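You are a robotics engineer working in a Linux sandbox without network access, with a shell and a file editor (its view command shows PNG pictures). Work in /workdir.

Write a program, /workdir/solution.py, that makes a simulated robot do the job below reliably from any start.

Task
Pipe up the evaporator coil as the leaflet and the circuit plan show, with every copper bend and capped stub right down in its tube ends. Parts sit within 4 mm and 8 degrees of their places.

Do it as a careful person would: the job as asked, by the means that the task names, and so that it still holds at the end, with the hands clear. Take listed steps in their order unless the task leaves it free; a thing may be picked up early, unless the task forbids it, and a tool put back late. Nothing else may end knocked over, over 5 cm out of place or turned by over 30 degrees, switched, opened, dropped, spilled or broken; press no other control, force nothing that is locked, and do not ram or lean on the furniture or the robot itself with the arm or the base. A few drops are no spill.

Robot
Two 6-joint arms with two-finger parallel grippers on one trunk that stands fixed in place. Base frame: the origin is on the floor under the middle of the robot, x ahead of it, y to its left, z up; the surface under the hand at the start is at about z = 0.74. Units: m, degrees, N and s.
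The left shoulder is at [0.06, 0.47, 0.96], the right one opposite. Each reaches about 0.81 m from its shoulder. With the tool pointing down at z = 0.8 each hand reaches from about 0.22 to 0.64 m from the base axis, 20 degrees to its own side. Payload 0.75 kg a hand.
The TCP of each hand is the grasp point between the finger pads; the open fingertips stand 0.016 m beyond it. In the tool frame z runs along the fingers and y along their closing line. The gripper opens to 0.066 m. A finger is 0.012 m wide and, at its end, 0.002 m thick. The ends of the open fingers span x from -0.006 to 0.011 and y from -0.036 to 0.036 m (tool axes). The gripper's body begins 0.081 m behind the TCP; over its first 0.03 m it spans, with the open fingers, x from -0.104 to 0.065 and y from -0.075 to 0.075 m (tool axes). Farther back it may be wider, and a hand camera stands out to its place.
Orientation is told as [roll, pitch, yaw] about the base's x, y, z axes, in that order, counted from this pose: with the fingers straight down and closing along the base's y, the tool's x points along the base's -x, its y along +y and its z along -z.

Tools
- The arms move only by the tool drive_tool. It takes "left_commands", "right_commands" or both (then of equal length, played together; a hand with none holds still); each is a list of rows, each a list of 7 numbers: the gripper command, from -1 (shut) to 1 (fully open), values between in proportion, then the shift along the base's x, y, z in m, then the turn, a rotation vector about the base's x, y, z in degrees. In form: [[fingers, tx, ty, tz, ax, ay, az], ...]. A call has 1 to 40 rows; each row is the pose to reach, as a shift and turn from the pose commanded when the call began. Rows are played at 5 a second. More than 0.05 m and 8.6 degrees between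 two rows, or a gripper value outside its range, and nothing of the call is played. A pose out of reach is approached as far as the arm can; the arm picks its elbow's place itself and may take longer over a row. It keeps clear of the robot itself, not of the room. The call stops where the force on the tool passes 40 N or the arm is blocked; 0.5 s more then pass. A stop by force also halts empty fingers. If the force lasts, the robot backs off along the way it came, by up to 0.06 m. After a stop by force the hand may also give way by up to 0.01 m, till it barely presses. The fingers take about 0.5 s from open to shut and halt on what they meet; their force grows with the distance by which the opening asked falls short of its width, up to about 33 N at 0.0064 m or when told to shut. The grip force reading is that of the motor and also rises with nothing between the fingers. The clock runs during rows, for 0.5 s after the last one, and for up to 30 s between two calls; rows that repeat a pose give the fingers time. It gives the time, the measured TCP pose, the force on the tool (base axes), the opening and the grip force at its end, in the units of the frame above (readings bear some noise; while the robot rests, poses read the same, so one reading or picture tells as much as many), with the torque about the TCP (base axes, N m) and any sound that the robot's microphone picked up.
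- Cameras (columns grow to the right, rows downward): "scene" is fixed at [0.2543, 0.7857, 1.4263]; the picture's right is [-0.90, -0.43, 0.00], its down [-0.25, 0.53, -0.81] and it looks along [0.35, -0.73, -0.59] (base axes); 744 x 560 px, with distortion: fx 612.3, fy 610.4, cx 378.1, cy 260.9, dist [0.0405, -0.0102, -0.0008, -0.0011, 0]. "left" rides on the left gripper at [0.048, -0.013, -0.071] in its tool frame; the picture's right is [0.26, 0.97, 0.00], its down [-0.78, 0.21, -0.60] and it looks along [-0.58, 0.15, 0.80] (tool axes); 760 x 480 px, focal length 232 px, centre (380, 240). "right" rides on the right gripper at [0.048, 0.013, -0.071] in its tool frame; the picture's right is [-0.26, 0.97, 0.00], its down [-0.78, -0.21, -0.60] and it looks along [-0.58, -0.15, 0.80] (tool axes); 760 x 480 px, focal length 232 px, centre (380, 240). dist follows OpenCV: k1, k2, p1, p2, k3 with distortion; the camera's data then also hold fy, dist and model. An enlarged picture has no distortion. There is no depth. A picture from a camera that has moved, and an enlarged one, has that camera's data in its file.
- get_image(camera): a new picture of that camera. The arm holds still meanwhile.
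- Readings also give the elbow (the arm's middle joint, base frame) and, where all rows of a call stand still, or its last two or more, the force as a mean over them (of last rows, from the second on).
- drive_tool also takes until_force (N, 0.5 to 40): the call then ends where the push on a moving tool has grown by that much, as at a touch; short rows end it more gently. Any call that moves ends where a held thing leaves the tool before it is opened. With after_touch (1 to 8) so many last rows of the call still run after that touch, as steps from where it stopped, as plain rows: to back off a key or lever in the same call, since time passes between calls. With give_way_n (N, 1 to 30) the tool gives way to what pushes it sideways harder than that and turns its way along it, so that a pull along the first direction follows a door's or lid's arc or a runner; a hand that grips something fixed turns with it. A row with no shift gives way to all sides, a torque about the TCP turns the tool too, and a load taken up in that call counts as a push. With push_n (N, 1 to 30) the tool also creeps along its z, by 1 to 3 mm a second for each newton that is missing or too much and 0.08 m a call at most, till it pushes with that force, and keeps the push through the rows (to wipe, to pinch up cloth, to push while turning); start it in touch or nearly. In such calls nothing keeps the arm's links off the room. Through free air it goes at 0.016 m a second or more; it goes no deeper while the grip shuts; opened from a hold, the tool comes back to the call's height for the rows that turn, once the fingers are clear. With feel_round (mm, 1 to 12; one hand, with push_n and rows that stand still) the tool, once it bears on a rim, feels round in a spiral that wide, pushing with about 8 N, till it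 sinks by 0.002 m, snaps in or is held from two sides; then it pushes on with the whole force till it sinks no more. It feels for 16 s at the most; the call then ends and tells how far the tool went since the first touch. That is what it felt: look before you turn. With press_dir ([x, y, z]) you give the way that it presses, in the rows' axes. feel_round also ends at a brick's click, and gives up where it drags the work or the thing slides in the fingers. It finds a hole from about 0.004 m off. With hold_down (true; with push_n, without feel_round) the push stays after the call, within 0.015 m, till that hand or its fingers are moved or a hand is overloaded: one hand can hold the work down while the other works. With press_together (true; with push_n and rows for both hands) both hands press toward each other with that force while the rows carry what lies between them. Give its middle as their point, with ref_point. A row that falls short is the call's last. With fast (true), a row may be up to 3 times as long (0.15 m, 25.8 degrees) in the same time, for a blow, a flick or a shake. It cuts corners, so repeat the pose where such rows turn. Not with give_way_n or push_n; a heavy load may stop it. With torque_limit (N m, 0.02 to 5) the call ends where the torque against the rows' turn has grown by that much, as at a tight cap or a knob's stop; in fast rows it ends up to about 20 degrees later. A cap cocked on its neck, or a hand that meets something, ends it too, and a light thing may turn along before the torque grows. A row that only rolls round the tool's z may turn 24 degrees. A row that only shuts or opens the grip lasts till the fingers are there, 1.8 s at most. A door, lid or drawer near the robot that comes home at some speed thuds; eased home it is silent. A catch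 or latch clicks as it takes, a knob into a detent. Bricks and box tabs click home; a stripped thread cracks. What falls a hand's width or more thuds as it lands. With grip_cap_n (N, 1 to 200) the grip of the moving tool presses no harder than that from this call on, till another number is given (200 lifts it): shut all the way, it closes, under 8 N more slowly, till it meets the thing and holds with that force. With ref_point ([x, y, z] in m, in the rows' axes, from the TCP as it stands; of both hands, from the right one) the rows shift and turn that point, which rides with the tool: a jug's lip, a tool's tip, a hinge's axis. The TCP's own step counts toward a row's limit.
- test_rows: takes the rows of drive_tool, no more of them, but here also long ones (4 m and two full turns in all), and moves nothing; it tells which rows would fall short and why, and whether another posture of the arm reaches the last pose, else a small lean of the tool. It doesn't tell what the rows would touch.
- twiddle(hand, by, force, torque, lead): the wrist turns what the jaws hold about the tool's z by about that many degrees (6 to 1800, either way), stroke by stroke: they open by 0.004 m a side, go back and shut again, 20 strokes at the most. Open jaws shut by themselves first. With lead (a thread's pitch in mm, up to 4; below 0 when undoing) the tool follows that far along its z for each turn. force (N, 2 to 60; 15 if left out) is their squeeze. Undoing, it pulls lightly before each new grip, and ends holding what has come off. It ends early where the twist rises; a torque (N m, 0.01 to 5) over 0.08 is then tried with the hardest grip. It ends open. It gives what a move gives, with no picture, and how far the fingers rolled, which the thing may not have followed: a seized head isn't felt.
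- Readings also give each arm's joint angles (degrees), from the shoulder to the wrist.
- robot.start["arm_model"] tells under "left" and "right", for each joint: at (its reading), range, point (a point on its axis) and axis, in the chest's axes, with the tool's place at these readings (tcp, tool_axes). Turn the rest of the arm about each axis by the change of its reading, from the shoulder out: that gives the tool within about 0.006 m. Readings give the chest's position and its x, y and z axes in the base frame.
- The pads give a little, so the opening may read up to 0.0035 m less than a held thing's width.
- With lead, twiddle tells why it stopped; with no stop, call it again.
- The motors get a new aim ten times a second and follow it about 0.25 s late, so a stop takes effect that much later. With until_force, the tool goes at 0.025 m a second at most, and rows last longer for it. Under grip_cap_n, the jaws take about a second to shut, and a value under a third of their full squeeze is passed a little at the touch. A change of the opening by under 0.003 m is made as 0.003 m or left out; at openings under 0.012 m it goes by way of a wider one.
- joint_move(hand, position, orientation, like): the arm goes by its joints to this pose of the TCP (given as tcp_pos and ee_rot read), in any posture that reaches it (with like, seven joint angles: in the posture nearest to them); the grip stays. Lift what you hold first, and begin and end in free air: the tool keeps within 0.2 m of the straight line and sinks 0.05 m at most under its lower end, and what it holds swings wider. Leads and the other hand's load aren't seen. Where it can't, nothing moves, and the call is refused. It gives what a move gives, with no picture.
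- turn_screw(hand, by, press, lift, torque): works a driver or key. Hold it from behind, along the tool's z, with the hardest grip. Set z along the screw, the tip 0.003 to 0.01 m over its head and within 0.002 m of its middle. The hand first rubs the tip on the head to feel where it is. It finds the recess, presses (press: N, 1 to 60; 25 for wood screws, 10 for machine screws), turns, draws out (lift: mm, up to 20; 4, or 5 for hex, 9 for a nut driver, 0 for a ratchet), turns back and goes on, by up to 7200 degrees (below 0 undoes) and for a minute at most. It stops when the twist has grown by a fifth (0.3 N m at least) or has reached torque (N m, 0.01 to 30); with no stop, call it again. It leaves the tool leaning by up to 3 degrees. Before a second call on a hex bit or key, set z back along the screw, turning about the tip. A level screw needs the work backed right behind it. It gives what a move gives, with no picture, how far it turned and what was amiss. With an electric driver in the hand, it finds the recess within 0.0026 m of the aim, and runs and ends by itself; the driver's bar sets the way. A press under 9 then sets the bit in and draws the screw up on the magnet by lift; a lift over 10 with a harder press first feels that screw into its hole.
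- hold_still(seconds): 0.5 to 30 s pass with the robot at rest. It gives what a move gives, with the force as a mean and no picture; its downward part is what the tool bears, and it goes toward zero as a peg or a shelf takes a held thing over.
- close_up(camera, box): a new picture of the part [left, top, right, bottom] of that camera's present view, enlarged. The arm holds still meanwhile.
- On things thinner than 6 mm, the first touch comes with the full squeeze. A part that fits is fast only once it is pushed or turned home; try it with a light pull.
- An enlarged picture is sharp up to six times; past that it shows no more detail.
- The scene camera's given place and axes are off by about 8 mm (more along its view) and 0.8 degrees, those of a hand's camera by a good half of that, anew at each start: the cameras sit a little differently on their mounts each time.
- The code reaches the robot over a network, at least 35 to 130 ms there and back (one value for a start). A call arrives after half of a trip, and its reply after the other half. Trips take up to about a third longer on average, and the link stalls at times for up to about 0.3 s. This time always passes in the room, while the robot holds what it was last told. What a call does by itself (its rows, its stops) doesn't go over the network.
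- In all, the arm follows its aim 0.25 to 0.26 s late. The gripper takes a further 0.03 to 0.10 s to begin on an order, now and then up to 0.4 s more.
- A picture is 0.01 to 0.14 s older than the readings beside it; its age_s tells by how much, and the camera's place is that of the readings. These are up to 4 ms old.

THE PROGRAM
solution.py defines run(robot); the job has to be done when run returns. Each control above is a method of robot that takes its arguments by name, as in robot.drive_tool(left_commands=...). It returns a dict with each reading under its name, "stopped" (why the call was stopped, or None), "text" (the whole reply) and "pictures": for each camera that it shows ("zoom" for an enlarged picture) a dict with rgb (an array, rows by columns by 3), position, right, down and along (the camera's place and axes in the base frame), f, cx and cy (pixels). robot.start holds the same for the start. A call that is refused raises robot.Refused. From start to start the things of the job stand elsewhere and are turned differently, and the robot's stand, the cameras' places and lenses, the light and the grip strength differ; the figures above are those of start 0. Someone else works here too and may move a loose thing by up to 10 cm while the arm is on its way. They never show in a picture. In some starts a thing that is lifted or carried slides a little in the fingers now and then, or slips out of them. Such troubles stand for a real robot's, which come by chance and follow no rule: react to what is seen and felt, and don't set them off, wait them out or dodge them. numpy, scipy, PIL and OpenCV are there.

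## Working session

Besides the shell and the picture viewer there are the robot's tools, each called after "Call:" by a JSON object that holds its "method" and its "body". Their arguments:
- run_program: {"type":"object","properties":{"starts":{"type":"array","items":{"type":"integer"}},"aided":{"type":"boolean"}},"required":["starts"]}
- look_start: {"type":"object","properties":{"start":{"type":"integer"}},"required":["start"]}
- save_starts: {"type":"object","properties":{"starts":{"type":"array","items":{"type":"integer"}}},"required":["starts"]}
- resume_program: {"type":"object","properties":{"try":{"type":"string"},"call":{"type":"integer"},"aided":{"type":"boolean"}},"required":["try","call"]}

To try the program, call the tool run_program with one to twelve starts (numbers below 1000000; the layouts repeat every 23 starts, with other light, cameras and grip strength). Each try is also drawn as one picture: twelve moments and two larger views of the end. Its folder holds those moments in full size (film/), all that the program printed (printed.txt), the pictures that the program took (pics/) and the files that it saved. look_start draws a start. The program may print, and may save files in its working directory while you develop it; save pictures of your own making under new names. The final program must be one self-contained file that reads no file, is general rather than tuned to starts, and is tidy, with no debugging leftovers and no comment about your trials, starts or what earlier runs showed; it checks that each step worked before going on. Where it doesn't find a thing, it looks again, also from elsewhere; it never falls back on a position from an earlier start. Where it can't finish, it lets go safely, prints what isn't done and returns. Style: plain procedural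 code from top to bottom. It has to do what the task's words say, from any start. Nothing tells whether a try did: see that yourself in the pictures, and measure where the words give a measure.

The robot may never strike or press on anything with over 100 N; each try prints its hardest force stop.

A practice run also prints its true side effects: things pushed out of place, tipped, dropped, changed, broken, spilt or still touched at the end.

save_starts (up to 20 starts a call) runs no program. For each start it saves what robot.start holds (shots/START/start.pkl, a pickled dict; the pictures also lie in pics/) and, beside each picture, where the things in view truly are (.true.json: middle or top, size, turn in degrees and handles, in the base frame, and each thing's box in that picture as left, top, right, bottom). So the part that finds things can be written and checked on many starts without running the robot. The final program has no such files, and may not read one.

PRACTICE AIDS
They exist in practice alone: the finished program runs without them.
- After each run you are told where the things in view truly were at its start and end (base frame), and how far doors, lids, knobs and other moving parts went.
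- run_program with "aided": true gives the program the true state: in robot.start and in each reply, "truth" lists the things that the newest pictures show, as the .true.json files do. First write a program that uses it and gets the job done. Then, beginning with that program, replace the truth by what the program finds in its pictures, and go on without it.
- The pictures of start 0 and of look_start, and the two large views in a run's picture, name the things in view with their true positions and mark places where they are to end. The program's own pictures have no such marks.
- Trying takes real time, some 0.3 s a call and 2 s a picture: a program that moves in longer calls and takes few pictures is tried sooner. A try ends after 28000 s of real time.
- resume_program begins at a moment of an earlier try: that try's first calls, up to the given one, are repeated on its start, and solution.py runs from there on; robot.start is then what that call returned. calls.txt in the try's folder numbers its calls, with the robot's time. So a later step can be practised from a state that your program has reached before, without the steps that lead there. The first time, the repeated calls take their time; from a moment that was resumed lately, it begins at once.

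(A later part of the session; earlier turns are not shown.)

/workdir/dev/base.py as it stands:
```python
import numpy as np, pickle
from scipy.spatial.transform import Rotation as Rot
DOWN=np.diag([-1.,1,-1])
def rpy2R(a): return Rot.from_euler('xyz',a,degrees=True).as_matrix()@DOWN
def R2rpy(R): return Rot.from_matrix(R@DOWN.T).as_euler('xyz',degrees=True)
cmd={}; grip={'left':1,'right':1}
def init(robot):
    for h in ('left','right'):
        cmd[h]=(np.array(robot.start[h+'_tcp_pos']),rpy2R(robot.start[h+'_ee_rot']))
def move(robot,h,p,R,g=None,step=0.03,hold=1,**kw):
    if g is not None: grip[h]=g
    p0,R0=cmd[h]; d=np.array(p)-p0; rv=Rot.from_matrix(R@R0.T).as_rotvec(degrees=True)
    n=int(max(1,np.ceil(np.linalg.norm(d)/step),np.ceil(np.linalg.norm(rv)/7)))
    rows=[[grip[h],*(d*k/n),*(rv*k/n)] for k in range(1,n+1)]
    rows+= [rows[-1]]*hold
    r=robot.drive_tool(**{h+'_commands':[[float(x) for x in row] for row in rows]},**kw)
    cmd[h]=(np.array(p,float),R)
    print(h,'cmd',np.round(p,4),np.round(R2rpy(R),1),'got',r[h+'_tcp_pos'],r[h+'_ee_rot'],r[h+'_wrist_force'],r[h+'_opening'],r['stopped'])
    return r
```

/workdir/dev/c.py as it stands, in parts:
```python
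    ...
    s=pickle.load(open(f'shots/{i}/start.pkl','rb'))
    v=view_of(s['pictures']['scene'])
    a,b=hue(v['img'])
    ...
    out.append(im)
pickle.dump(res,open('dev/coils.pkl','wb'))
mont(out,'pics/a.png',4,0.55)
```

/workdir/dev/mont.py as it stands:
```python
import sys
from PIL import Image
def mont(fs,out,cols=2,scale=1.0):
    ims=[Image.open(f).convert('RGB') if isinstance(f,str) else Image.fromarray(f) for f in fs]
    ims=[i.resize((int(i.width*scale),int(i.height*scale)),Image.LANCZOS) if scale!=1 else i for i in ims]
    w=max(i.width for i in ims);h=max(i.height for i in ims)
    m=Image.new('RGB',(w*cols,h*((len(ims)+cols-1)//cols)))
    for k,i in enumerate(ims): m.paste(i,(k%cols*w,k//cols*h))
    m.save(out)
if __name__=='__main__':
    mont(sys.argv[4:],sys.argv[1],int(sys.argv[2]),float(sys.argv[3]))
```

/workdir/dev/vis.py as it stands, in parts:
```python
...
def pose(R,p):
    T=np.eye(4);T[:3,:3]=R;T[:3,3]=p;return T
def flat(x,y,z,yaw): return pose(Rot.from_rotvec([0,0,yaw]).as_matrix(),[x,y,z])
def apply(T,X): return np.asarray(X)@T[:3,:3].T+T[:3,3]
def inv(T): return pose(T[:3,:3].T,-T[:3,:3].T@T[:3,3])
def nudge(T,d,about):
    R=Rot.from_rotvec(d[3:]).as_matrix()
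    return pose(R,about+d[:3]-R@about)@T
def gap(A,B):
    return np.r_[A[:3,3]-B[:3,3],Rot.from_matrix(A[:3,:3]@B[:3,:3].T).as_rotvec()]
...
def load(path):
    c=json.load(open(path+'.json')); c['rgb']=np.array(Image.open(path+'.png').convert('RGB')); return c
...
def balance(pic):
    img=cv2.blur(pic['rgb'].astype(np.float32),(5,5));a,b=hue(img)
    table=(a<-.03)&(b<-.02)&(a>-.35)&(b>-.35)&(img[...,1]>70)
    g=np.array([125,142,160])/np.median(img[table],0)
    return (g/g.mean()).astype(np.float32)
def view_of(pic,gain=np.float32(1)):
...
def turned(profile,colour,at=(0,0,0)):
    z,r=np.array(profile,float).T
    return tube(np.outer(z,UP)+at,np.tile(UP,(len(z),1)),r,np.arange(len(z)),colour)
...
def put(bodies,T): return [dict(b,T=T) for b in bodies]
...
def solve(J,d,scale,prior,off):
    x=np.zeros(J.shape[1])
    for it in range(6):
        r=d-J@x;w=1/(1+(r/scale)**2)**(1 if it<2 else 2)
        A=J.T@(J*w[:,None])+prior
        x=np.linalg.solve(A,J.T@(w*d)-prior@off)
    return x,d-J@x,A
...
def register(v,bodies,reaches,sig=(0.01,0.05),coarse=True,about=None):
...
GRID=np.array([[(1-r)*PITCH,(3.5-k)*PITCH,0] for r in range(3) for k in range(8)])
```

View /workdir/pics/a.png

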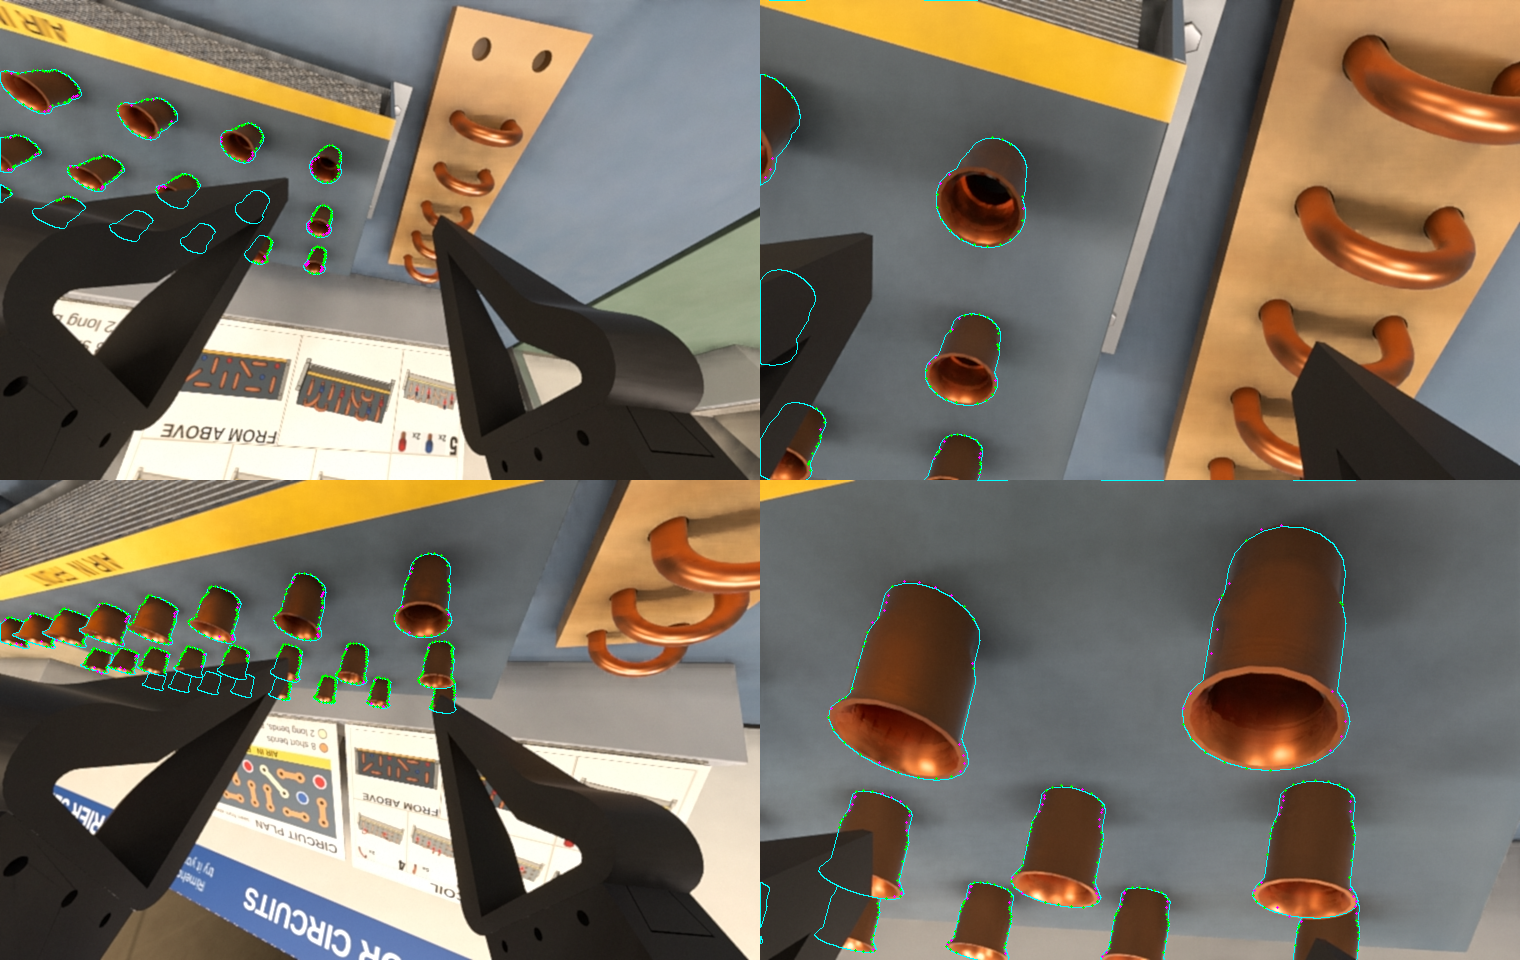

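Call:
{"method": "run_program", "body": {"starts": [0,1]}}

```text
start 0: the program ran to its end; ended at 101 s after 68 calls; force stops 0; side effects: none; picture: runs/004_start0/film.png
truly, at the start (base frame, m): short return bend middle [0.483, 0.272, 0.776], turned -84.0 degrees; short return bend middle [0.533, 0.277, 0.776], turned -84.0 degrees; short return bend middle [0.583, 0.282, 0.776], turned -84.0 degrees; short return bend middle [0.633, 0.287, 0.776], turned -84.0 degrees; short return bend middle [0.682, 0.293, 0.776], turned -84.0 degrees; red inlet stub middle [0.364, 0.354, 0.771], turned 62.0 degrees; red inlet stub middle [0.324, 0.131, 0.771], turned -39.0 degrees; short return bend middle [0.462, -0.356, 0.776], turned -90.0 degrees; short return bend middle [0.512, -0.356, 0.776], turned -90.0 degrees; short return bend middle [0.562, -0.356, 0.776], turned -90.0 degrees; long crossover bend middle [0.612, -0.356, 0.782], turned -90.0 degrees; long crossover bend middle [0.662, -0.357, 0.782], turned -90.0 degrees; blue outlet stub middle [0.333, -0.183, 0.771], turned 46.0 degrees; blue outlet stub middle [0.481, -0.45, 0.771], turned -138.0 degrees; drilled bend block middle [0.558, 0.28, 0.75], turned -84.0 degrees
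truly, at the end (base frame, m): short return bend middle [0.483, 0.272, 0.776], turned -84.0 degrees; short return bend middle [0.533, 0.277, 0.776], turned -84.0 degrees; short return bend middle [0.583, 0.282, 0.776], turned -84.0 degrees; short return bend middle [0.633, 0.287, 0.776], turned -84.0 degrees; short return bend middle [0.682, 0.293, 0.776], turned -84.0 degrees; red inlet stub middle [0.364, 0.354, 0.771], turned 62.0 degrees; red inlet stub middle [0.324, 0.131, 0.771], turned -39.0 degrees; short return bend middle [0.462, -0.356, 0.776], turned -90.0 degrees; short return bend middle [0.512, -0.356, 0.776], turned -90.0 degrees; short return bend middle [0.562, -0.356, 0.776], turned -90.0 degrees; long crossover bend middle [0.612, -0.356, 0.782], turned -90.0 degrees; long crossover bend middle [0.662, -0.357, 0.782], turned -90.0 degrees; blue outlet stub middle [0.333, -0.183, 0.771], turned 46.0 degrees; blue outlet stub middle [0.481, -0.45, 0.771], turned -138.0 degrees; drilled bend block middle [0.537, -0.356, 0.75], turned -90.0 degrees; drilled bend block middle [0.558, 0.28, 0.75], turned -84.0 degrees
.35 0.35 1.05] [0. 0. 0.] got [0.3516, 0.3486, 1.052] [-0.6, 0.1, -0.6] [7.1, -3.3, 3.1] 0.013 None
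right cmd [ 0.45 -0.17  1.  ] [  0. -15.  30.] got [0.4481, -0.1681, 1.0021] [1.0, -14.8, 29.8] [0.5, 2.0, 2.4] 0.013 None
right cmd [ 0.5204 -0.0299  0.9766] [-24.4 -38.2  88.2] got [0.5178, -0.0351, 0.972] [-22.0, -37.6, 87.4] [-9.9, -8.1, -0.5] 0.013 None
right cmd [ 0.554  -0.0415  0.9647] [-28.5 -23.6  91.7] got [0.5523, -0.0468, 0.9597] [-26.2, -23.1, 91.3] [-12.5, -11.7, -2.0] 0.013 None
right cmd [ 0.4693 -0.0652  0.9889] [  9.9 -16.5  30.6] got [0.47, -0.0649, 0.9746] [10.4, -15.0, 31.2] [13.7, 12.1, 1.3] 0.013 None
right cmd [ 0.6254 -0.0665  0.97  ] [-31.2 -35.2  62.2] got [0.6202, -0.0657, 0.9626] [-28.9, -34.2, 62.0] [-11.5, -10.4, -1.4] 0.013 None
right cmd [ 0.4877 -0.0223  0.9618] [ 22.  -23.9  19.7] got [0.4871, -0.0256, 0.9453] [21.9, -22.2, 19.9] [8.7, 7.3, -2.6] 0.013 None
right cmd [ 0.58   -0.0835  0.9839] [ 26.7 -21.3 -38.1] got [0.5749, -0.082, 0.9786] [26.2, -21.4, -37.2] [-13.4, -11.4, -2.3] 0.013 None
right cmd [0.5031 0.0153 0.9656] [ 32.8 -29.5   8.7] got [0.5029, 0.0105, 0.9561] [32.7, -28.4, 8.8] [-7.5, -6.4, -0.9] 0.013 None
right cmd [ 0.5714 -0.1221  0.9876] [-19.7 -33.3  34.8] got [0.5689, -0.1212, 0.9702] [-18.6, -31.2, 35.2] [9.2, 8.0, 0.0] 0.013 None
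right cmd [0.5518 0.0016 0.9653] [-39.6 -41.1 107.4] got [0.5462, 0.0021, 0.9591] [-37.1, -40.9, 107.0] [-12.1, -7.9, -0.1] 0.013 None
right cmd [ 0.4975 -0.0657  0.9677] [  0.2 -10.8  33.8] got [0.4944, -0.0657, 0.9641] [0.8, -9.8, 34.5] [-15.4, -13.6, -3.9] 0.013 None
right cmd [ 0.5676 -0.0152  0.984 ] [ 48.5 -17.1 -20.1] got [0.5649, -0.014, 0.9632] [47.4, -16.4, -19.5] [8.7, 6.4, -2.8] 0.013 None
right cmd [ 0.596  -0.0874  0.9679] [-18.1 -43.3  53.1] got [0.5928, -0.0856, 0.9478] [-15.6, -41.3, 52.3] [10.1, 7.7, -1.4] 0.013 None
right cmd [ 0.5248 -0.0658  0.9817] [ 25.8 -18.7 -12.5] got [0.5245, -0.07, 0.9599] [24.1, -17.4, -11.9] [1.8, 0.1, -5.1] 0.013 None
right cmd [ 0.5835 -0.0298  0.9601] [-31.5 -39.3  71.7] got [0.5811, -0.0325, 0.9539] [-29.0, -38.7, 70.8] [-10.0, -8.2, 0.7] 0.013 None
right cmd [0.541  0.0421 0.9514] [ -7.5 -53.   74.1] got [0.5363, 0.0418, 0.9454] [-5.2, -52.1, 73.6] [-12.7, -10.9, 1.2] 0.013 None
right cmd [ 0.5409 -0.0462  0.9704] [ -8.3 -39.6  69.8] got [0.5394, -0.0445, 0.9523] [-5.6, -38.2, 69.2] [13.1, 9.8, -1.4] 0.013 None
right cmd [ 0.35 -0.35  1.05] [0. 0. 0.] got [0.3512, -0.3475, 1.0519] [0.7, 0.6, 0.4] [8.5, 3.8, 2.1] 0.013 None

start 1: the program ran to its end; ended at 102 s after 68 calls; force stops 0; side effects: none; picture: runs/004_start1/film.png
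truly, at the start (base frame, m): short return bend middle [0.551, 0.235, 0.776], turned -86.0 degrees; short return bend middle [0.601, 0.239, 0.776], turned -86.0 degrees; short return bend middle [0.651, 0.243, 0.776], turned -86.0 degrees; short return bend middle [0.7, 0.246, 0.776], turned -86.0 degrees; short return bend middle [0.75, 0.25, 0.776], turned -86.0 degrees; red inlet stub middle [0.381, 0.327, 0.771], turned -135.0 degrees; red inlet stub middle [0.324, 0.073, 0.771], turned 68.0 degrees; short return bend middle [0.492, -0.42, 0.776], turned -107.0 degrees; short return bend middle [0.54, -0.434, 0.776], turned -107.0 degrees; short return bend middle [0.588, -0.448, 0.776], turned -107.0 degrees; long crossover bend middle [0.636, -0.463, 0.782], turned -107.0 degrees; long crossover bend middle [0.684, -0.477, 0.782], turned -107.0 degrees; blue outlet stub middle [0.361, -0.195, 0.771], turned -95.0 degrees; blue outlet stub middle [0.418, -0.395, 0.771], turned -148.0 degrees; drilled bend block middle [0.626, 0.241, 0.75], turned -86.0 degrees
truly, at the end (base frame, m): short return bend middle [0.75, 0.25, 0.776], turned -86.0 degrees; red inlet stub middle [0.381, 0.327, 0.771], turned -135.0 degrees; red inlet stub middle [0.324, 0.073, 0.771], turned 68.0 degrees; short return bend middle [0.492, -0.42, 0.776], turned -107.0 degrees; short return bend middle [0.54, -0.434, 0.776], turned -107.0 degrees; short return bend middle [0.588, -0.448, 0.776], turned -107.0 degrees; long crossover bend middle [0.636, -0.463, 0.782], turned -107.0 degrees; long crossover bend middle [0.684, -0.477, 0.782], turned -107.0 degrees; blue outlet stub middle [0.361, -0.195, 0.771], turned -95.0 degrees; blue outlet stub middle [0.418, -0.395, 0.771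], turned -148.0 degrees; drilled bend block middle [0.564, -0.441, 0.75], turned -107.0 degrees; drilled bend block middle [0.626, 0.241, 0.75], turned -86.0 degrees
 0.35 1.05] [0. 0. 0.] got [0.3512, 0.348, 1.0514] [-0.6, 0.2, -0.3] [6.7, -2.7, 1.5] 0.0127 None
right cmd [ 0.45 -0.17  1.  ] [  0. -15.  30.] got [0.4479, -0.1708, 1.0019] [0.9, -15.0, 29.9] [-0.8, 0.2, 3.9] 0.013 None
right cmd [ 0.5204 -0.0299  0.9766] [-24.4 -38.2  88.2] got [0.5176, -0.0337, 0.9711] [-22.2, -37.9, 87.6] [-11.6, -8.9, -1.7] 0.013 None
right cmd [ 0.554  -0.0415  0.9647] [-28.5 -23.6  91.7] got [0.552, -0.047, 0.9585] [-26.4, -23.4, 91.3] [-12.4, -11.7, -1.5] 0.013 None
right cmd [ 0.4693 -0.0652  0.9889] [  9.9 -16.5  30.6] got [0.4705, -0.0665, 0.9739] [10.1, -15.4, 30.9] [13.2, 10.5, 2.1] 0.013 None
right cmd [ 0.6254 -0.0665  0.97  ] [-31.2 -35.2  62.2] got [0.6214, -0.0672, 0.962] [-29.1, -34.3, 61.9] [-14.4, -12.0, -0.9] 0.013 None
right cmd [ 0.4877 -0.0223  0.9618] [ 22.  -23.9  19.7] got [0.4886, -0.0262, 0.9448] [21.5, -22.7, 20.2] [13.0, 12.2, -0.6] 0.013 None
right cmd [ 0.58   -0.0835  0.9839] [ 26.7 -21.3 -38.1] got [0.5755, -0.0839, 0.9767] [26.2, -21.3, -37.3] [-13.1, -12.6, -2.6] 0.013 None
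right cmd [0.5031 0.0153 0.9656] [ 32.8 -29.5   8.7] got [0.5039, 0.011, 0.9568] [33.1, -28.8, 8.1] [5.1, 3.8, 2.2] 0.013 None
right cmd [ 0.5714 -0.1221  0.9876] [-19.7 -33.3  34.8] got [0.5702, -0.1213, 0.9702] [-18.6, -31.6, 35.0] [10.4, 9.1, -0.6] 0.013 None
right cmd [0.5518 0.0016 0.9653] [-39.6 -41.1 107.4] got [0.5466, -0.0, 0.958] [-36.7, -41.0, 106.6] [-11.5, -7.0, -0.1] 0.013 None
right cmd [ 0.4975 -0.0657  0.9677] [  0.2 -10.8  33.8] got [0.4932, -0.0666, 0.9638] [0.7, -10.1, 34.6] [-14.7, -14.5, -4.4] 0.013 None
right cmd [ 0.5676 -0.0152  0.984 ] [ 48.5 -17.1 -20.1] got [0.5653, -0.0152, 0.963] [47.1, -16.5, -19.5] [10.5, 9.2, -1.4] 0.013 None
right cmd [ 0.596  -0.0874  0.9679] [-18.1 -43.3  53.1] got [0.5926, -0.086, 0.9478] [-15.8, -41.8, 52.3] [13.4, 12.0, -1.5] 0.013 None
right cmd [ 0.5248 -0.0658  0.9817] [ 25.8 -18.7 -12.5] got [0.5254, -0.0696, 0.9631] [24.7, -18.1, -12.2] [9.5, 5.9, -1.7] 0.013 None
right cmd [ 0.5835 -0.0298  0.9601] [-31.5 -39.3  71.7] got [0.5818, -0.0339, 0.9541] [-29.8, -38.9, 71.2] [-5.0, -5.6, 1.7] 0.013 None
right cmd [0.541  0.0421 0.9514] [ -7.5 -53.   74.1] got [0.5355, 0.0404, 0.9426] [-5.5, -52.1, 73.3] [-12.7, -9.6, 1.1] 0.013 None
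right cmd [ 0.5409 -0.0462  0.9704] [ -8.3 -39.6  69.8] got [0.5382, -0.0464, 0.9529] [-5.8, -38.7, 69.4] [12.4, 8.6, -1.3] 0.013 None
right cmd [ 0.35 -0.35  1.05] [0. 0. 0.] got [0.3516, -0.3482, 1.0517] [0.5, 0.0, 0.4] [6.6, 4.0, 2.0] 0.013 None
```

```bash
cd /workdir; cat > dev/kin.py <<'E'
import numpy as np
from scipy.spatial.transform import Rotation as Rot
from vis import pose,inv,gap,nudge,apply
DOWN=np.diag([-1.,1,-1])
def rpy2R(a): return Rot.from_euler('xyz',a,degrees=True).as_matrix()@DOWN
USED=[0,1,3,4,5,6]
def arm_of(start,h):
    m=start['arm_model'][h]
    Cs=pose(np.array(start['chest axes']).T,start['chest position'])
    ax=np.array(m['axis'])[USED]; ax/=np.linalg.norm(ax,axis=1,keepdims=True)
    return dict(at=np.radians(m['at'])[USED],point=apply(Cs,np.array(m['point'])[USED]),axis=ax@Cs[:3,:3].T,T=Cs@pose(Rot.from_matrix(np.array(m['tool_axes']).T).as_matrix(),m['tcp']),range=np.radians(m['range'])[USED])
def fk(arm,q):
    M=np.eye(4);P=[];A=[]
    for p,a,d in zip(arm['point'],arm['axis'],q-arm['at']):
        P.append(apply(M,p));A.append(M[:3,:3]@a)
        M=M@nudge(np.eye(4),np.r_[0,0,0,a*d],p)
    T=M@arm['T'];P=np.array(P);A=np.array(A)
    return T,np.c_[np.cross(A,T[:3,3]-P),A].T,P
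def ik(arm,T,q):
    for i in range(30):
        F,J,_=fk(arm,q);e=gap(T,F)
        if np.abs(e).max()<1e-6: break
        d=np.linalg.solve(J.T@J+1e-7*np.eye(6),J.T@e);q=q+d/max(1,np.abs(d).max()/.3)
    return q
E
cat > dev/e.py <<'E'
import sys,time,pickle; sys.path.insert(0,'dev')
from vis import *
from kin import *
np.set_printoptions(precision=2,suppress=True,linewidth=200)
coils=pickle.load(open('dev/coils.pkl','rb'))
prof=[(-0.020,0.0063),(-0.0165,0.0065),(-0.013,0.0078),(-0.003,0.0077),(0,0.0095)]
res={}
for st in (0,1):
    s=pickle.load(open(f'shots/{st}/start.pkl','rb'))
    log=pickle.load(open(f'runs/004_start{st}/calib.pkl','rb'))
    C=flat(coils[st][0],coils[st][1],0.866,coils[st][2])
    bodies=put([turned(prof,'copper',g) for g in GRID],C)
    qprev=None
    for L in log:
        h=L['h'];arm=arm_of(s,h);r=L['r']
        q=np.radians(r[h+'_joint angles'])[USED]
        Tr=pose(rpy2R(r[h+'_ee_rot']),r[h+'_tcp_pos'])
        qc=ik(arm,pose(L['cmd'][1],L['cmd'][0]),q)
        v=view_of(L['pic'],balance(s['pictures'][h]));T0=v['T'].copy()
        e=register(v,bodies,[.003,.002,.001,.001],(0.012,0.04))
        Tt=v['T']@inv(T0)@Tr
        k=[1e3]*3+[57.3]*3
        if st==0: print(h[0],'fk',(gap(fk(arm,q)[0],Tr)*k)[:3],'q',np.degrees(q).round(),'q-qc',np.degrees(q-qc),'dir',np.sign(q-qprev).astype(int) if qprev is not None else '','true',gap(Tt,Tr)*k,len(e['d']),e['total'])
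        qprev=q
        res.setdefault((st,h),[]).append(dict(q=q,qc=qc,Tr=Tr,Tt=Tt,n=len(e['d']),tot=e['total'],cam=inv(Tr)@T0))
pickle.dump(res,open('dev/cal.pkl','wb'))
E
python3 dev/e.py
```

```text
l fk [-0.66 -0.43  0.2 ] q [ 42.  45.  51.  -9.  34. -38.] q-qc [-0.27  0.05  0.61  3.24  1.21 -3.07] dir  true [ 30.   -16.95   7.19   1.06   0.63   0.02] 533 559
l fk [-0.03 -0.45  0.15] q [ 42.  47.  39.   1.  62. -66.] q-qc [-0.28  1.54 -2.46  1.4   3.23 -0.76] dir [-1  1 -1  1  1 -1] true [ 30.01 -19.76  10.54   1.07   0.53  -0.24] 519 569
l fk [ 0.23 -0.31 -0.11] q [ 43.  37.  57.   4.  58. -59.] q-qc [-0.52  2.11 -1.13  1.07  2.06 -1.27] dir [ 1 -1  1  1 -1  1] true [ 28.64 -19.54   9.79   1.16   0.83  -0.32] 579 610
l fk [-0.11  0.2  -0.92] q [40. 49. 39.  6. 62. 55.] q-qc [ 0.35 -1.18  3.32  0.03 -1.38 -0.39] dir [-1  1 -1  1  1  1] true [ 15.57 -22.32   4.57   0.92   0.29  -0.05] 621 665
l fk [-0.58 -0.06 -0.78] q [ 39.  35.  73.  39.  28. -46.] q-qc [-0.07  1.79 -0.03  2.25  1.1  -1.88] dir [-1 -1  1  1 -1 -1] true [ 23.84 -19.97   1.2    0.17   0.32  -0.87] 733 746
l fk [-0.42 -0.11 -0.66] q [43. 30. 63. -7. 78. 41.] q-qc [ 0.12 -0.7   1.65  0.31 -0.58 -0.25] dir [ 1 -1 -1 -1  1  1] true [ 13.73 -16.89  10.71   0.74   0.81   0.  ] 889 903
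l fk [-0.39  0.22 -0.6 ] q [40. 35. 61. -5. 63. 60.] q-qc [ 0.47 -0.43  1.61 -0.24 -0.27  0.03] dir [-1  1 -1  1 -1  1] true [ 13.42 -20.32   6.28   0.97   0.45   0.02] 547 576
l fk [-0.05  0.06  0.23] q [ 41.  40.  60. -26.  46.  81.] q-qc [-0.23 -0.54  2.27 -0.59 -0.97  0.67] dir [ 1  1 -1 -1 -1  1] true [ 17.11 -20.46   2.21   0.82   0.46   0.49] 181 204
l fk [-0.16  0.02  0.14] q [ 44.  41.  59. -37.  45. 105.] q-qc [-0.14 -0.33  1.89 -0.7  -0.56  0.66] dir [ 1  1 -1 -1 -1  1] true [ 17.8  -23.92   1.93   1.15  -0.02   0.97] 207 220
l fk [0.03 0.05 0.79] q [ 39.  34.  68. -22.  36.   1.] q-qc [-0.16  1.25  0.51  2.28 -0.17 -1.92] dir [-1 -1  1  1 -1 -1] true [ 24.24 -12.83   5.35   0.94   0.25   0.33] 533 548
l fk [-0.35 -0.21 -0.19] q [43. 42. 47. 10. 60. 36.] q-qc [-0.31 -0.77  2.38  0.18 -1.14 -0.33] dir [ 1  1 -1  1  1  1] true [ 16.65 -20.38   5.33   0.82   0.54  -0.18] 1034 1086
l fk [-0.4  -0.27 -0.53] q [ 41.  37.  68. -40.  42. 112.] q-qc [ 0.41  0.06  0.81 -0.93 -0.02  0.67] dir [-1 -1  1 -1 -1  1] true [ 17.57 -23.05   1.89   1.25   0.03   0.99] 121 151
l fk [-0.31 -0.05 -0.3 ] q [43. 33. 60. -7. 77. 78.] q-qc [-0.11  0.44  1.56 -0.44 -0.55  0.27] dir [ 1 -1 -1  1  1 -1] true [ 12.25 -22.29  10.01   0.88   0.93   0.03] 456 485
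l fk [-0.22 -0.13  0.15] q [ 44.  38.  54.   8.  64. -85.] q-qc [ 0.09  1.05 -1.46  0.54  2.82  0.04] dir [ 1  1 -1  1 -1 -1] true [ 30.62 -22.84  11.41   0.98   1.04  -0.44] 619 658
l fk [ 0.03 -0.13 -0.07] q [39. 40. 56.  6. 43. 14.] q-qc [ 0.04 -0.3   1.67  1.43 -0.24 -1.52] dir [-1  1  1 -1 -1  1] true [ 20.42 -17.95   2.51   0.83   0.34  -0.12] 579 614
l fk [-0.41 -0.44  0.61] q [ 43.  47.  44.   3.  57. -46.] q-qc [-0.61  0.81 -0.88  1.59  2.16 -0.7 ] dir [ 1  1 -1 -1  1 -1] true [ 29.07 -18.15   7.1    0.74   0.81  -0.36] 520 544
r fk [-0.02 -0.35 -0.31] q [ 41.  31.  72.  15.  36. -48.] q-qc [-0.7  -0.07  0.29  1.98  1.99 -1.74] dir [-1 -1  1  1 -1 -1] true [ 20.42 -35.54  11.22  -0.23   1.26   1.33] 625 643
r fk [ 0.06 -0.38 -0.7 ] q [ 41.  40.  56.  -1.  50. -45.] q-qc [-0.76  0.23 -0.11  2.1   1.85 -1.86] dir [ 1  1 -1 -1  1  1] true [22.31 17.38 11.09 -0.67  1.8   1.11] 321 347
r fk [-0.2   0.05  0.1 ] q [42. 35. 57.  8. 72.  8.] q-qc [-0.35  1.47 -0.04  1.06  0.09 -1.17] dir [ 1 -1  1  1  1  1] true [23.75 17.32 15.17  0.42  1.45  1.36] 617 732
r fk [ 0.03 -0.42 -0.14] q [ 40.  48.  44. -21.  49.  -4.] q-qc [-0.22 -0.25  0.96  2.71  0.33 -2.09] dir [-1  1 -1 -1 -1 -1] true [25.58 18.07 10.08 -0.54  1.5   0.73] 229 257
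r fk [ 0.    0.3  -0.41] q [42. 36. 63. 15. 53. 12.] q-qc [-0.44  1.07  0.97  1.1  -0.28 -1.04] dir [ 1 -1  1  1  1  1] true [ 23.93 -34.16  13.92   0.29   1.19   1.29] 615 635
r fk [ 0.14 -0.12 -0.34] q [ 41.  42.  48. -16.  60.  77.] q-qc [ 0.43 -0.67  2.19 -0.37 -1.09  0.15] dir [-1  1 -1 -1  1  1] true [28.9  16.04 13.6  -0.21  0.85  0.91] 361 527
r fk [ 0.46 -0.32 -0.48] q [44. 38. 63. 20. 40. 16.] q-qc [-0.58  0.14  1.34  1.36 -0.27 -1.18] dir [ 1 -1  1  1 -1 -1] true [24.96 17.91 13.81  0.22  1.03  1.23] 555 593
r fk [-0.12  0.09 -0.32] q [ 41.  36.  61. -26.  57.  21.] q-qc [-0.24  1.1   0.56  1.88 -0.26 -1.65] dir [-1 -1 -1 -1  1  1] true [25.09 17.18 10.27 -0.18  1.21  0.73] 466 522
r fk [ 0.   -0.13 -0.37] q [ 40.  39.  66.  32.  27. -75.] q-qc [-0.05  0.26 -0.04  0.85  2.04 -0.65] dir [-1  1  1  1 -1 -1] true [ 21.45 -35.23   9.41  -0.03   1.27   1.6 ] 453 461
r fk [-0.04  0.39 -0.23] q [43. 48. 33. -1. 89.  9.] q-qc [-0.06  0.08  0.49  0.88  0.22 -0.67] dir [ 1  1 -1 -1  1  1] true [24.43 19.13 14.1   0.3   1.42  1.36] 588 721
r fk [-0.35  0.28 -0.17] q [38. 40. 60. 25. 34. 35.] q-qc [ 0.24  1.18  1.27  0.77 -0.98 -0.93] dir [-1 -1  1  1 -1  1] true [27.57 16.83 13.08  0.18  0.47  1.07] 353 385
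r fk [-0.26 -0.2   0.27] q [ 38.  37.  66. -10.  34.  -3.] q-qc [-0.22  1.55 -0.13  3.37  0.72 -2.82] dir [-1 -1  1 -1 -1 -1] true [24.83 16.6   8.44 -0.07  0.94  0.99] 379 404
r fk [-0.45  0.25 -0.19] q [40. 34. 64.  3. 53. 47.] q-qc [-0.29  1.21  1.45  0.24 -0.59 -0.43] dir [ 1 -1 -1  1  1  1] true [26.37 16.49 12.97  0.07  0.51  1.05] 607 716
r fk [ 0.   -0.35 -0.71] q [ 43.  41.  59. -18.  35.  -7.] q-qc [-0.59 -0.07  0.51  3.75  0.56 -3.06] dir [ 1  1 -1 -1 -1 -1] true [23.94 17.61  8.64 -0.43  1.31  0.77] 357 384
r fk [-0.46  0.19 -0.84] q [ 42.  46.  54.  36.  35. -51.] q-qc [-0.15  0.4  -0.02  1.35  1.85 -1.22] dir [-1  1 -1  1  1 -1] true [ 22.03 -33.58  10.87   0.46   0.97   1.59] 406 425
r fk [ 0.03 -0.24  0.39] q [ 37.  37.  63.  20.  45. -40.] q-qc [-0.34  2.13 -1.05  1.95  1.64 -1.59] dir [-1 -1  1 -1  1  1] true [22.7  16.91 11.86  0.06  1.27  1.46] 518 540
```

```bash
cd /workdir; cat > dev/kin.py <<'E'
import numpy as np
from scipy.spatial.transform import Rotation as Rot
DOWN=np.diag([-1.,1,-1])
def rpy2R(a): return Rot.from_euler('xyz',a,degrees=True).as_matrix()@DOWN
SIDE={'left':1,'right':-1}
SHOULDER={h:np.array([0.06,0.47*s,0.96]) for h,s in SIDE.items()}
UPPER,KINK,FORE,HAND=np.hypot(0.3,0.05955),np.arctan2(0.05955,0.3),0.3,0.1997
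def rz(a):
    c,s=np.cos(a),np.sin(a);o=0*c
    return np.stack([c,-s,o,s,c,o,o,o,o+1],-1).reshape(np.shape(a)+(3,3))
def ry(a):
    c,s=np.cos(a),np.sin(a);o=0*c
    return np.stack([c,o,s,o,o+1,o,-s,o,c],-1).reshape(np.shape(a)+(3,3))
def fk(h,q):
    A=rz(q[0]);B=A@ry(q[1]+q[2]);C=B@rz(q[3]);R=C@ry(q[4])@rz(q[5])
    elbow=SHOULDER[h]+UPPER*(A@ry(q[1]+KINK))[:,2];wrist=elbow+FORE*B[:,2]
    T=np.eye(4);T[:3,:3]=R;T[:3,3]=wrist+HAND*R[:,2]
    axes=np.array([A[:,2],A[:,1],A[:,1],B[:,2],C[:,1],R[:,2]]);at=np.array([SHOULDER[h],SHOULDER[h],elbow,wrist,wrist,wrist])
    return T,axes,at
def ik(h,T):
    R=T[...,:3,:3];w=T[...,:3,3]-HAND*R[...,2]-SHOULDER[h]
    d=np.linalg.norm(w,axis=-1);lean=np.arccos(w[...,2]/d)
    a=np.arccos(np.clip((d*d+UPPER**2-FORE**2)/(2*d*UPPER),-1,1));b=np.arccos(np.clip((d*d-UPPER**2+FORE**2)/(2*d*FORE),-1,1))
    q0=np.arctan2(w[...,1],w[...,0])
    W=np.swapaxes(rz(q0)@ry(lean+b),-1,-2)@R
    return np.stack([q0,lean-a-KINK,a+b+KINK,np.arctan2(W[...,1,2],W[...,0,2]),np.arccos(np.clip(W[...,2,2],-1,1)),np.arctan2(W[...,2,1],-W[...,2,0])],-1)
def load_terms(h,q):
    T,ax,at=fk(h,q)
    dirs=np.array([(at[2]-at[1])/UPPER,(at[3]-at[2])/FORE,T[:3,2],T[:3,0]])
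    F=-np.cross(ax[:,None],dirs[None])[...,2]
    F[2:,0]=0;F[3:,1]=0
    return F
E
cat dev/base.py dev/kin.py > solution.py; cat >> solution.py <<'E'
def run(robot):
    init(robot)
    log=[]
    for h,s in (('left',1),('right',-1)):
        move(robot,h,[0.45,s*0.17,1.0],rpy2R([0,-15,-s*30]),g=-0.6)
        R=Rot.from_euler('ZYZ',[-30*s,-40,-30*s],degrees=True).as_matrix()@DOWN
        r=move(robot,h,[0.58,0.08*s,0.97],R,hold=2)
        T=np.eye(4);T[:3,:3]=R;T[:3,3]=cmd[h][0]
        q0=ik(h,T)
        per=np.array([12,20,28,16,24,18]);amp=np.radians([1.5,2.5,3.5,2,3,2])
        for k in range(48):
            tri=2/np.pi*np.arcsin(np.sin(2*np.pi*k/per))
            T=fk(h,q0+amp*tri)[0]
            r=move(robot,h,T[:3,3],T[:3,:3],hold=0)
            r2=robot.hold_still(seconds=1.0 if k%8 else 5)
            pic=robot.get_image(camera=h)['pictures'][h] if h=='left' and k<32 else None
            log.append(dict(h=h,cmd=cmd[h],r={k:v for k,v in r.items() if k!='truth'},r2={k:v for k,v in r2.items() if k!='truth'},pic=pic))
        move(robot,h,[0.35,s*0.35,1.05],rpy2R([0,0,0]))
    pickle.dump(log,open('calib.pkl','wb'))
E
sed -i 's/^    print(h,.cmd.*$/    pass/' solution.py
```

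```text
(no output)
```

Call:
{"method": "run_program", "body": {"starts": [1], "aided": true}}

```text
start 1: the program ran to its end; ended at 296 s after 230 calls; force stops 0; side effects: none; picture: runs/005_start1/film.png
truly, at the start (base frame, m): short return bend middle [0.551, 0.235, 0.776], turned -86.0 degrees; short return bend middle [0.601, 0.239, 0.776], turned -86.0 degrees; short return bend middle [0.651, 0.243, 0.776], turned -86.0 degrees; short return bend middle [0.7, 0.246, 0.776], turned -86.0 degrees; short return bend middle [0.75, 0.25, 0.776], turned -86.0 degrees; red inlet stub middle [0.381, 0.327, 0.771], turned -135.0 degrees; red inlet stub middle [0.324, 0.073, 0.771], turned 68.0 degrees; short return bend middle [0.492, -0.42, 0.776], turned -107.0 degrees; short return bend middle [0.54, -0.434, 0.776], turned -107.0 degrees; short return bend middle [0.588, -0.448, 0.776], turned -107.0 degrees; long crossover bend middle [0.636, -0.463, 0.782], turned -107.0 degrees; long crossover bend middle [0.684, -0.477, 0.782], turned -107.0 degrees; blue outlet stub middle [0.361, -0.195, 0.771], turned -95.0 degrees; blue outlet stub middle [0.418, -0.395, 0.771], turned -148.0 degrees; drilled bend block middle [0.626, 0.241, 0.75], turned -86.0 degrees
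truly, at the end (base frame, m): short return bend middle [0.75, 0.25, 0.776], turned -86.0 degrees; red inlet stub middle [0.381, 0.327, 0.771], turned -135.0 degrees; red inlet stub middle [0.324, 0.073, 0.771], turned 68.0 degrees; short return bend middle [0.492, -0.42, 0.776], turned -107.0 degrees; short return bend middle [0.54, -0.434, 0.776], turned -107.0 degrees; short return bend middle [0.588, -0.448, 0.776], turned -107.0 degrees; long crossover bend middle [0.636, -0.463, 0.782], turned -107.0 degrees; long crossover bend middle [0.684, -0.477, 0.782], turned -107.0 degrees; blue outlet stub middle [0.361, -0.195, 0.771], turned -95.0 degrees; blue outlet stub middle [0.418, -0.395, 0.771], turned -148.0 degrees; drilled bend block middle [0.564, -0.441, 0.75], turned -107.0 degrees; drilled bend block middle [0.626, 0.241, 0.75], turned -86.0 degrees
```

```bash
cd /workdir; ls runs; python3 -c "import matplotlib; print(matplotlib.__version__)"
```

```text
001_start0
003_start0
004_start0
004_start1
005_start1Traceback (most recent call last):
  File "<string>", line 1, in <module>
    import matplotlib; print(matplotlib.__version__)
    ^^^^^^^^^^^^^^^^^
ModuleNotFoundError: No module named 'matplotlib'
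```

```bash
cd /workdir; cat > dev/plot.py <<'E'
import numpy as np, cv2
COL=[(220,0,0),(0,130,0),(0,0,230),(200,120,0),(150,0,150),(0,150,150)]
def plot(series,title='',size=(400,300),lines=True):
    W,H=size;im=np.full((H,W,3),255,np.uint8)
    xs=np.concatenate([np.asarray(s[0],float) for s in series]);ys=np.concatenate([np.asarray(s[1],float) for s in series])
    x0,x1,y0,y1=xs.min(),xs.max()+1e-9,ys.min(),ys.max()+1e-9
    P=lambda x,y:(int(45+(x-x0)/(x1-x0)*(W-55)),int(H-20-(y-y0)/(y1-y0)*(H-40)))
    for t in np.linspace(0,1,5):
        y=y0+t*(y1-y0);cv2.line(im,P(x0,y),P(x1,y),(220,220,220));cv2.putText(im,f'{y:.2f}',(0,P(x0,y)[1]),0,.38,(0,0,0))
        x=x0+t*(x1-x0);cv2.line(im,P(x,y0),P(x,y1),(220,220,220));cv2.putText(im,f'{x:.1f}',(P(x,y0)[0]-20,H-4),0,.38,(0,0,0))
    for k,(x,y) in enumerate(series):
        pts=[P(a,b) for a,b in zip(x,y)]
        for i,p in enumerate(pts):
            cv2.circle(im,p,2,COL[k%6],-1)
            if i and lines: cv2.line(im,pts[i-1],p,COL[k%6])
    cv2.putText(im,title,(50,14),0,.45,(0,0,0))
    return im
E
cat > dev/f.py <<'E'
import sys,time,pickle; sys.path.insert(0,'dev')
from vis import *
from kin import *
from plot import plot
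from mont import mont
np.set_printoptions(precision=2,suppress=True,linewidth=200)
log=pickle.load(open('runs/005_start1/calib.pkl','rb'))
def rd(h,r): return pose(rpy2R(r[h+'_ee_rot']),r[h+'_tcp_pos'])
out=[]
for h in SIDE:
    L=[l for l in log if l['h']==h]
    qc=np.degrees([ik(h,pose(l['cmd'][1],l['cmd'][0])) for l in L])
    q1=np.degrees([ik(h,rd(h,l['r'])) for l in L]);q2=np.degrees([ik(h,rd(h,l['r2'])) for l in L])
    qj=np.array([l['r2'][h+'_joint angles'] for l in L])[:,[0,1,3,4,5,6]]*[-SIDE[h],1,1,-SIDE[h],1,-SIDE[h]]
    print((q2-qj).mean(0),(q2-qj).std(0))
    for j in range(6):
        out.append(plot([(qc[:,j],q1[:,j]-qc[:,j]),(qc[:,j],q2[:,j]-qc[:,j])],f'{h} joint {j}'))
s=pickle.load(open('shots/1/start.pkl','rb'));coils=pickle.load(open('dev/coils.pkl','rb'))
prof=[(-0.020,0.0063),(-0.0165,0.0065),(-0.013,0.0078),(-0.003,0.0077),(0,0.0095)]
C=flat(coils[1][0],coils[1][1],0.866,coils[1][2]);bodies=put([turned(prof,'copper',g) for g in GRID],C)
h='left';Q=[];D=None
for l in log[:32]:
    v=view_of(l['pic'],balance(s['pictures'][h]));T0=v['T'].copy();Tr=rd(h,l['r2'])
    if D is not None: v['T']=D@T0
    e=register(v,bodies,[.003,.002,.001,.001],(0.012,0.04) if D is None else (.004,.02))
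    if D is None: D=v['T']@inv(T0)
    Tt=inv(D)@v['T']@inv(T0)@Tr
    Q.append(np.r_[np.degrees(ik(h,Tr)),np.degrees(ik(h,Tt)),gap(Tt,Tr)*([1e3]*3+[57.3]*3)])
Q=np.array(Q)
for j in range(6): out.append(plot([(Q[:,j],Q[:,6+j]-Q[:,j])],f'true-read joint {j}'))
out.append(plot([(np.arange(32),Q[:,12+j]) for j in range(3)],'true-read mm'))
out.append(plot([(np.arange(32),Q[:,15+j]) for j in range(3)],'true-read deg'))
mont(out,'pics/a.png',4)
E
python3 dev/f.py
```

```text
[ 0.01 -0.01  0.02 -0.04 -0.06 -0.02] [0.04 0.04 0.07 0.06 0.07 0.06]
[-0.01 -0.01  0.03  0.03 -0.08  0.02] [0.03 0.04 0.06 0.07 0.05 0.08]
```

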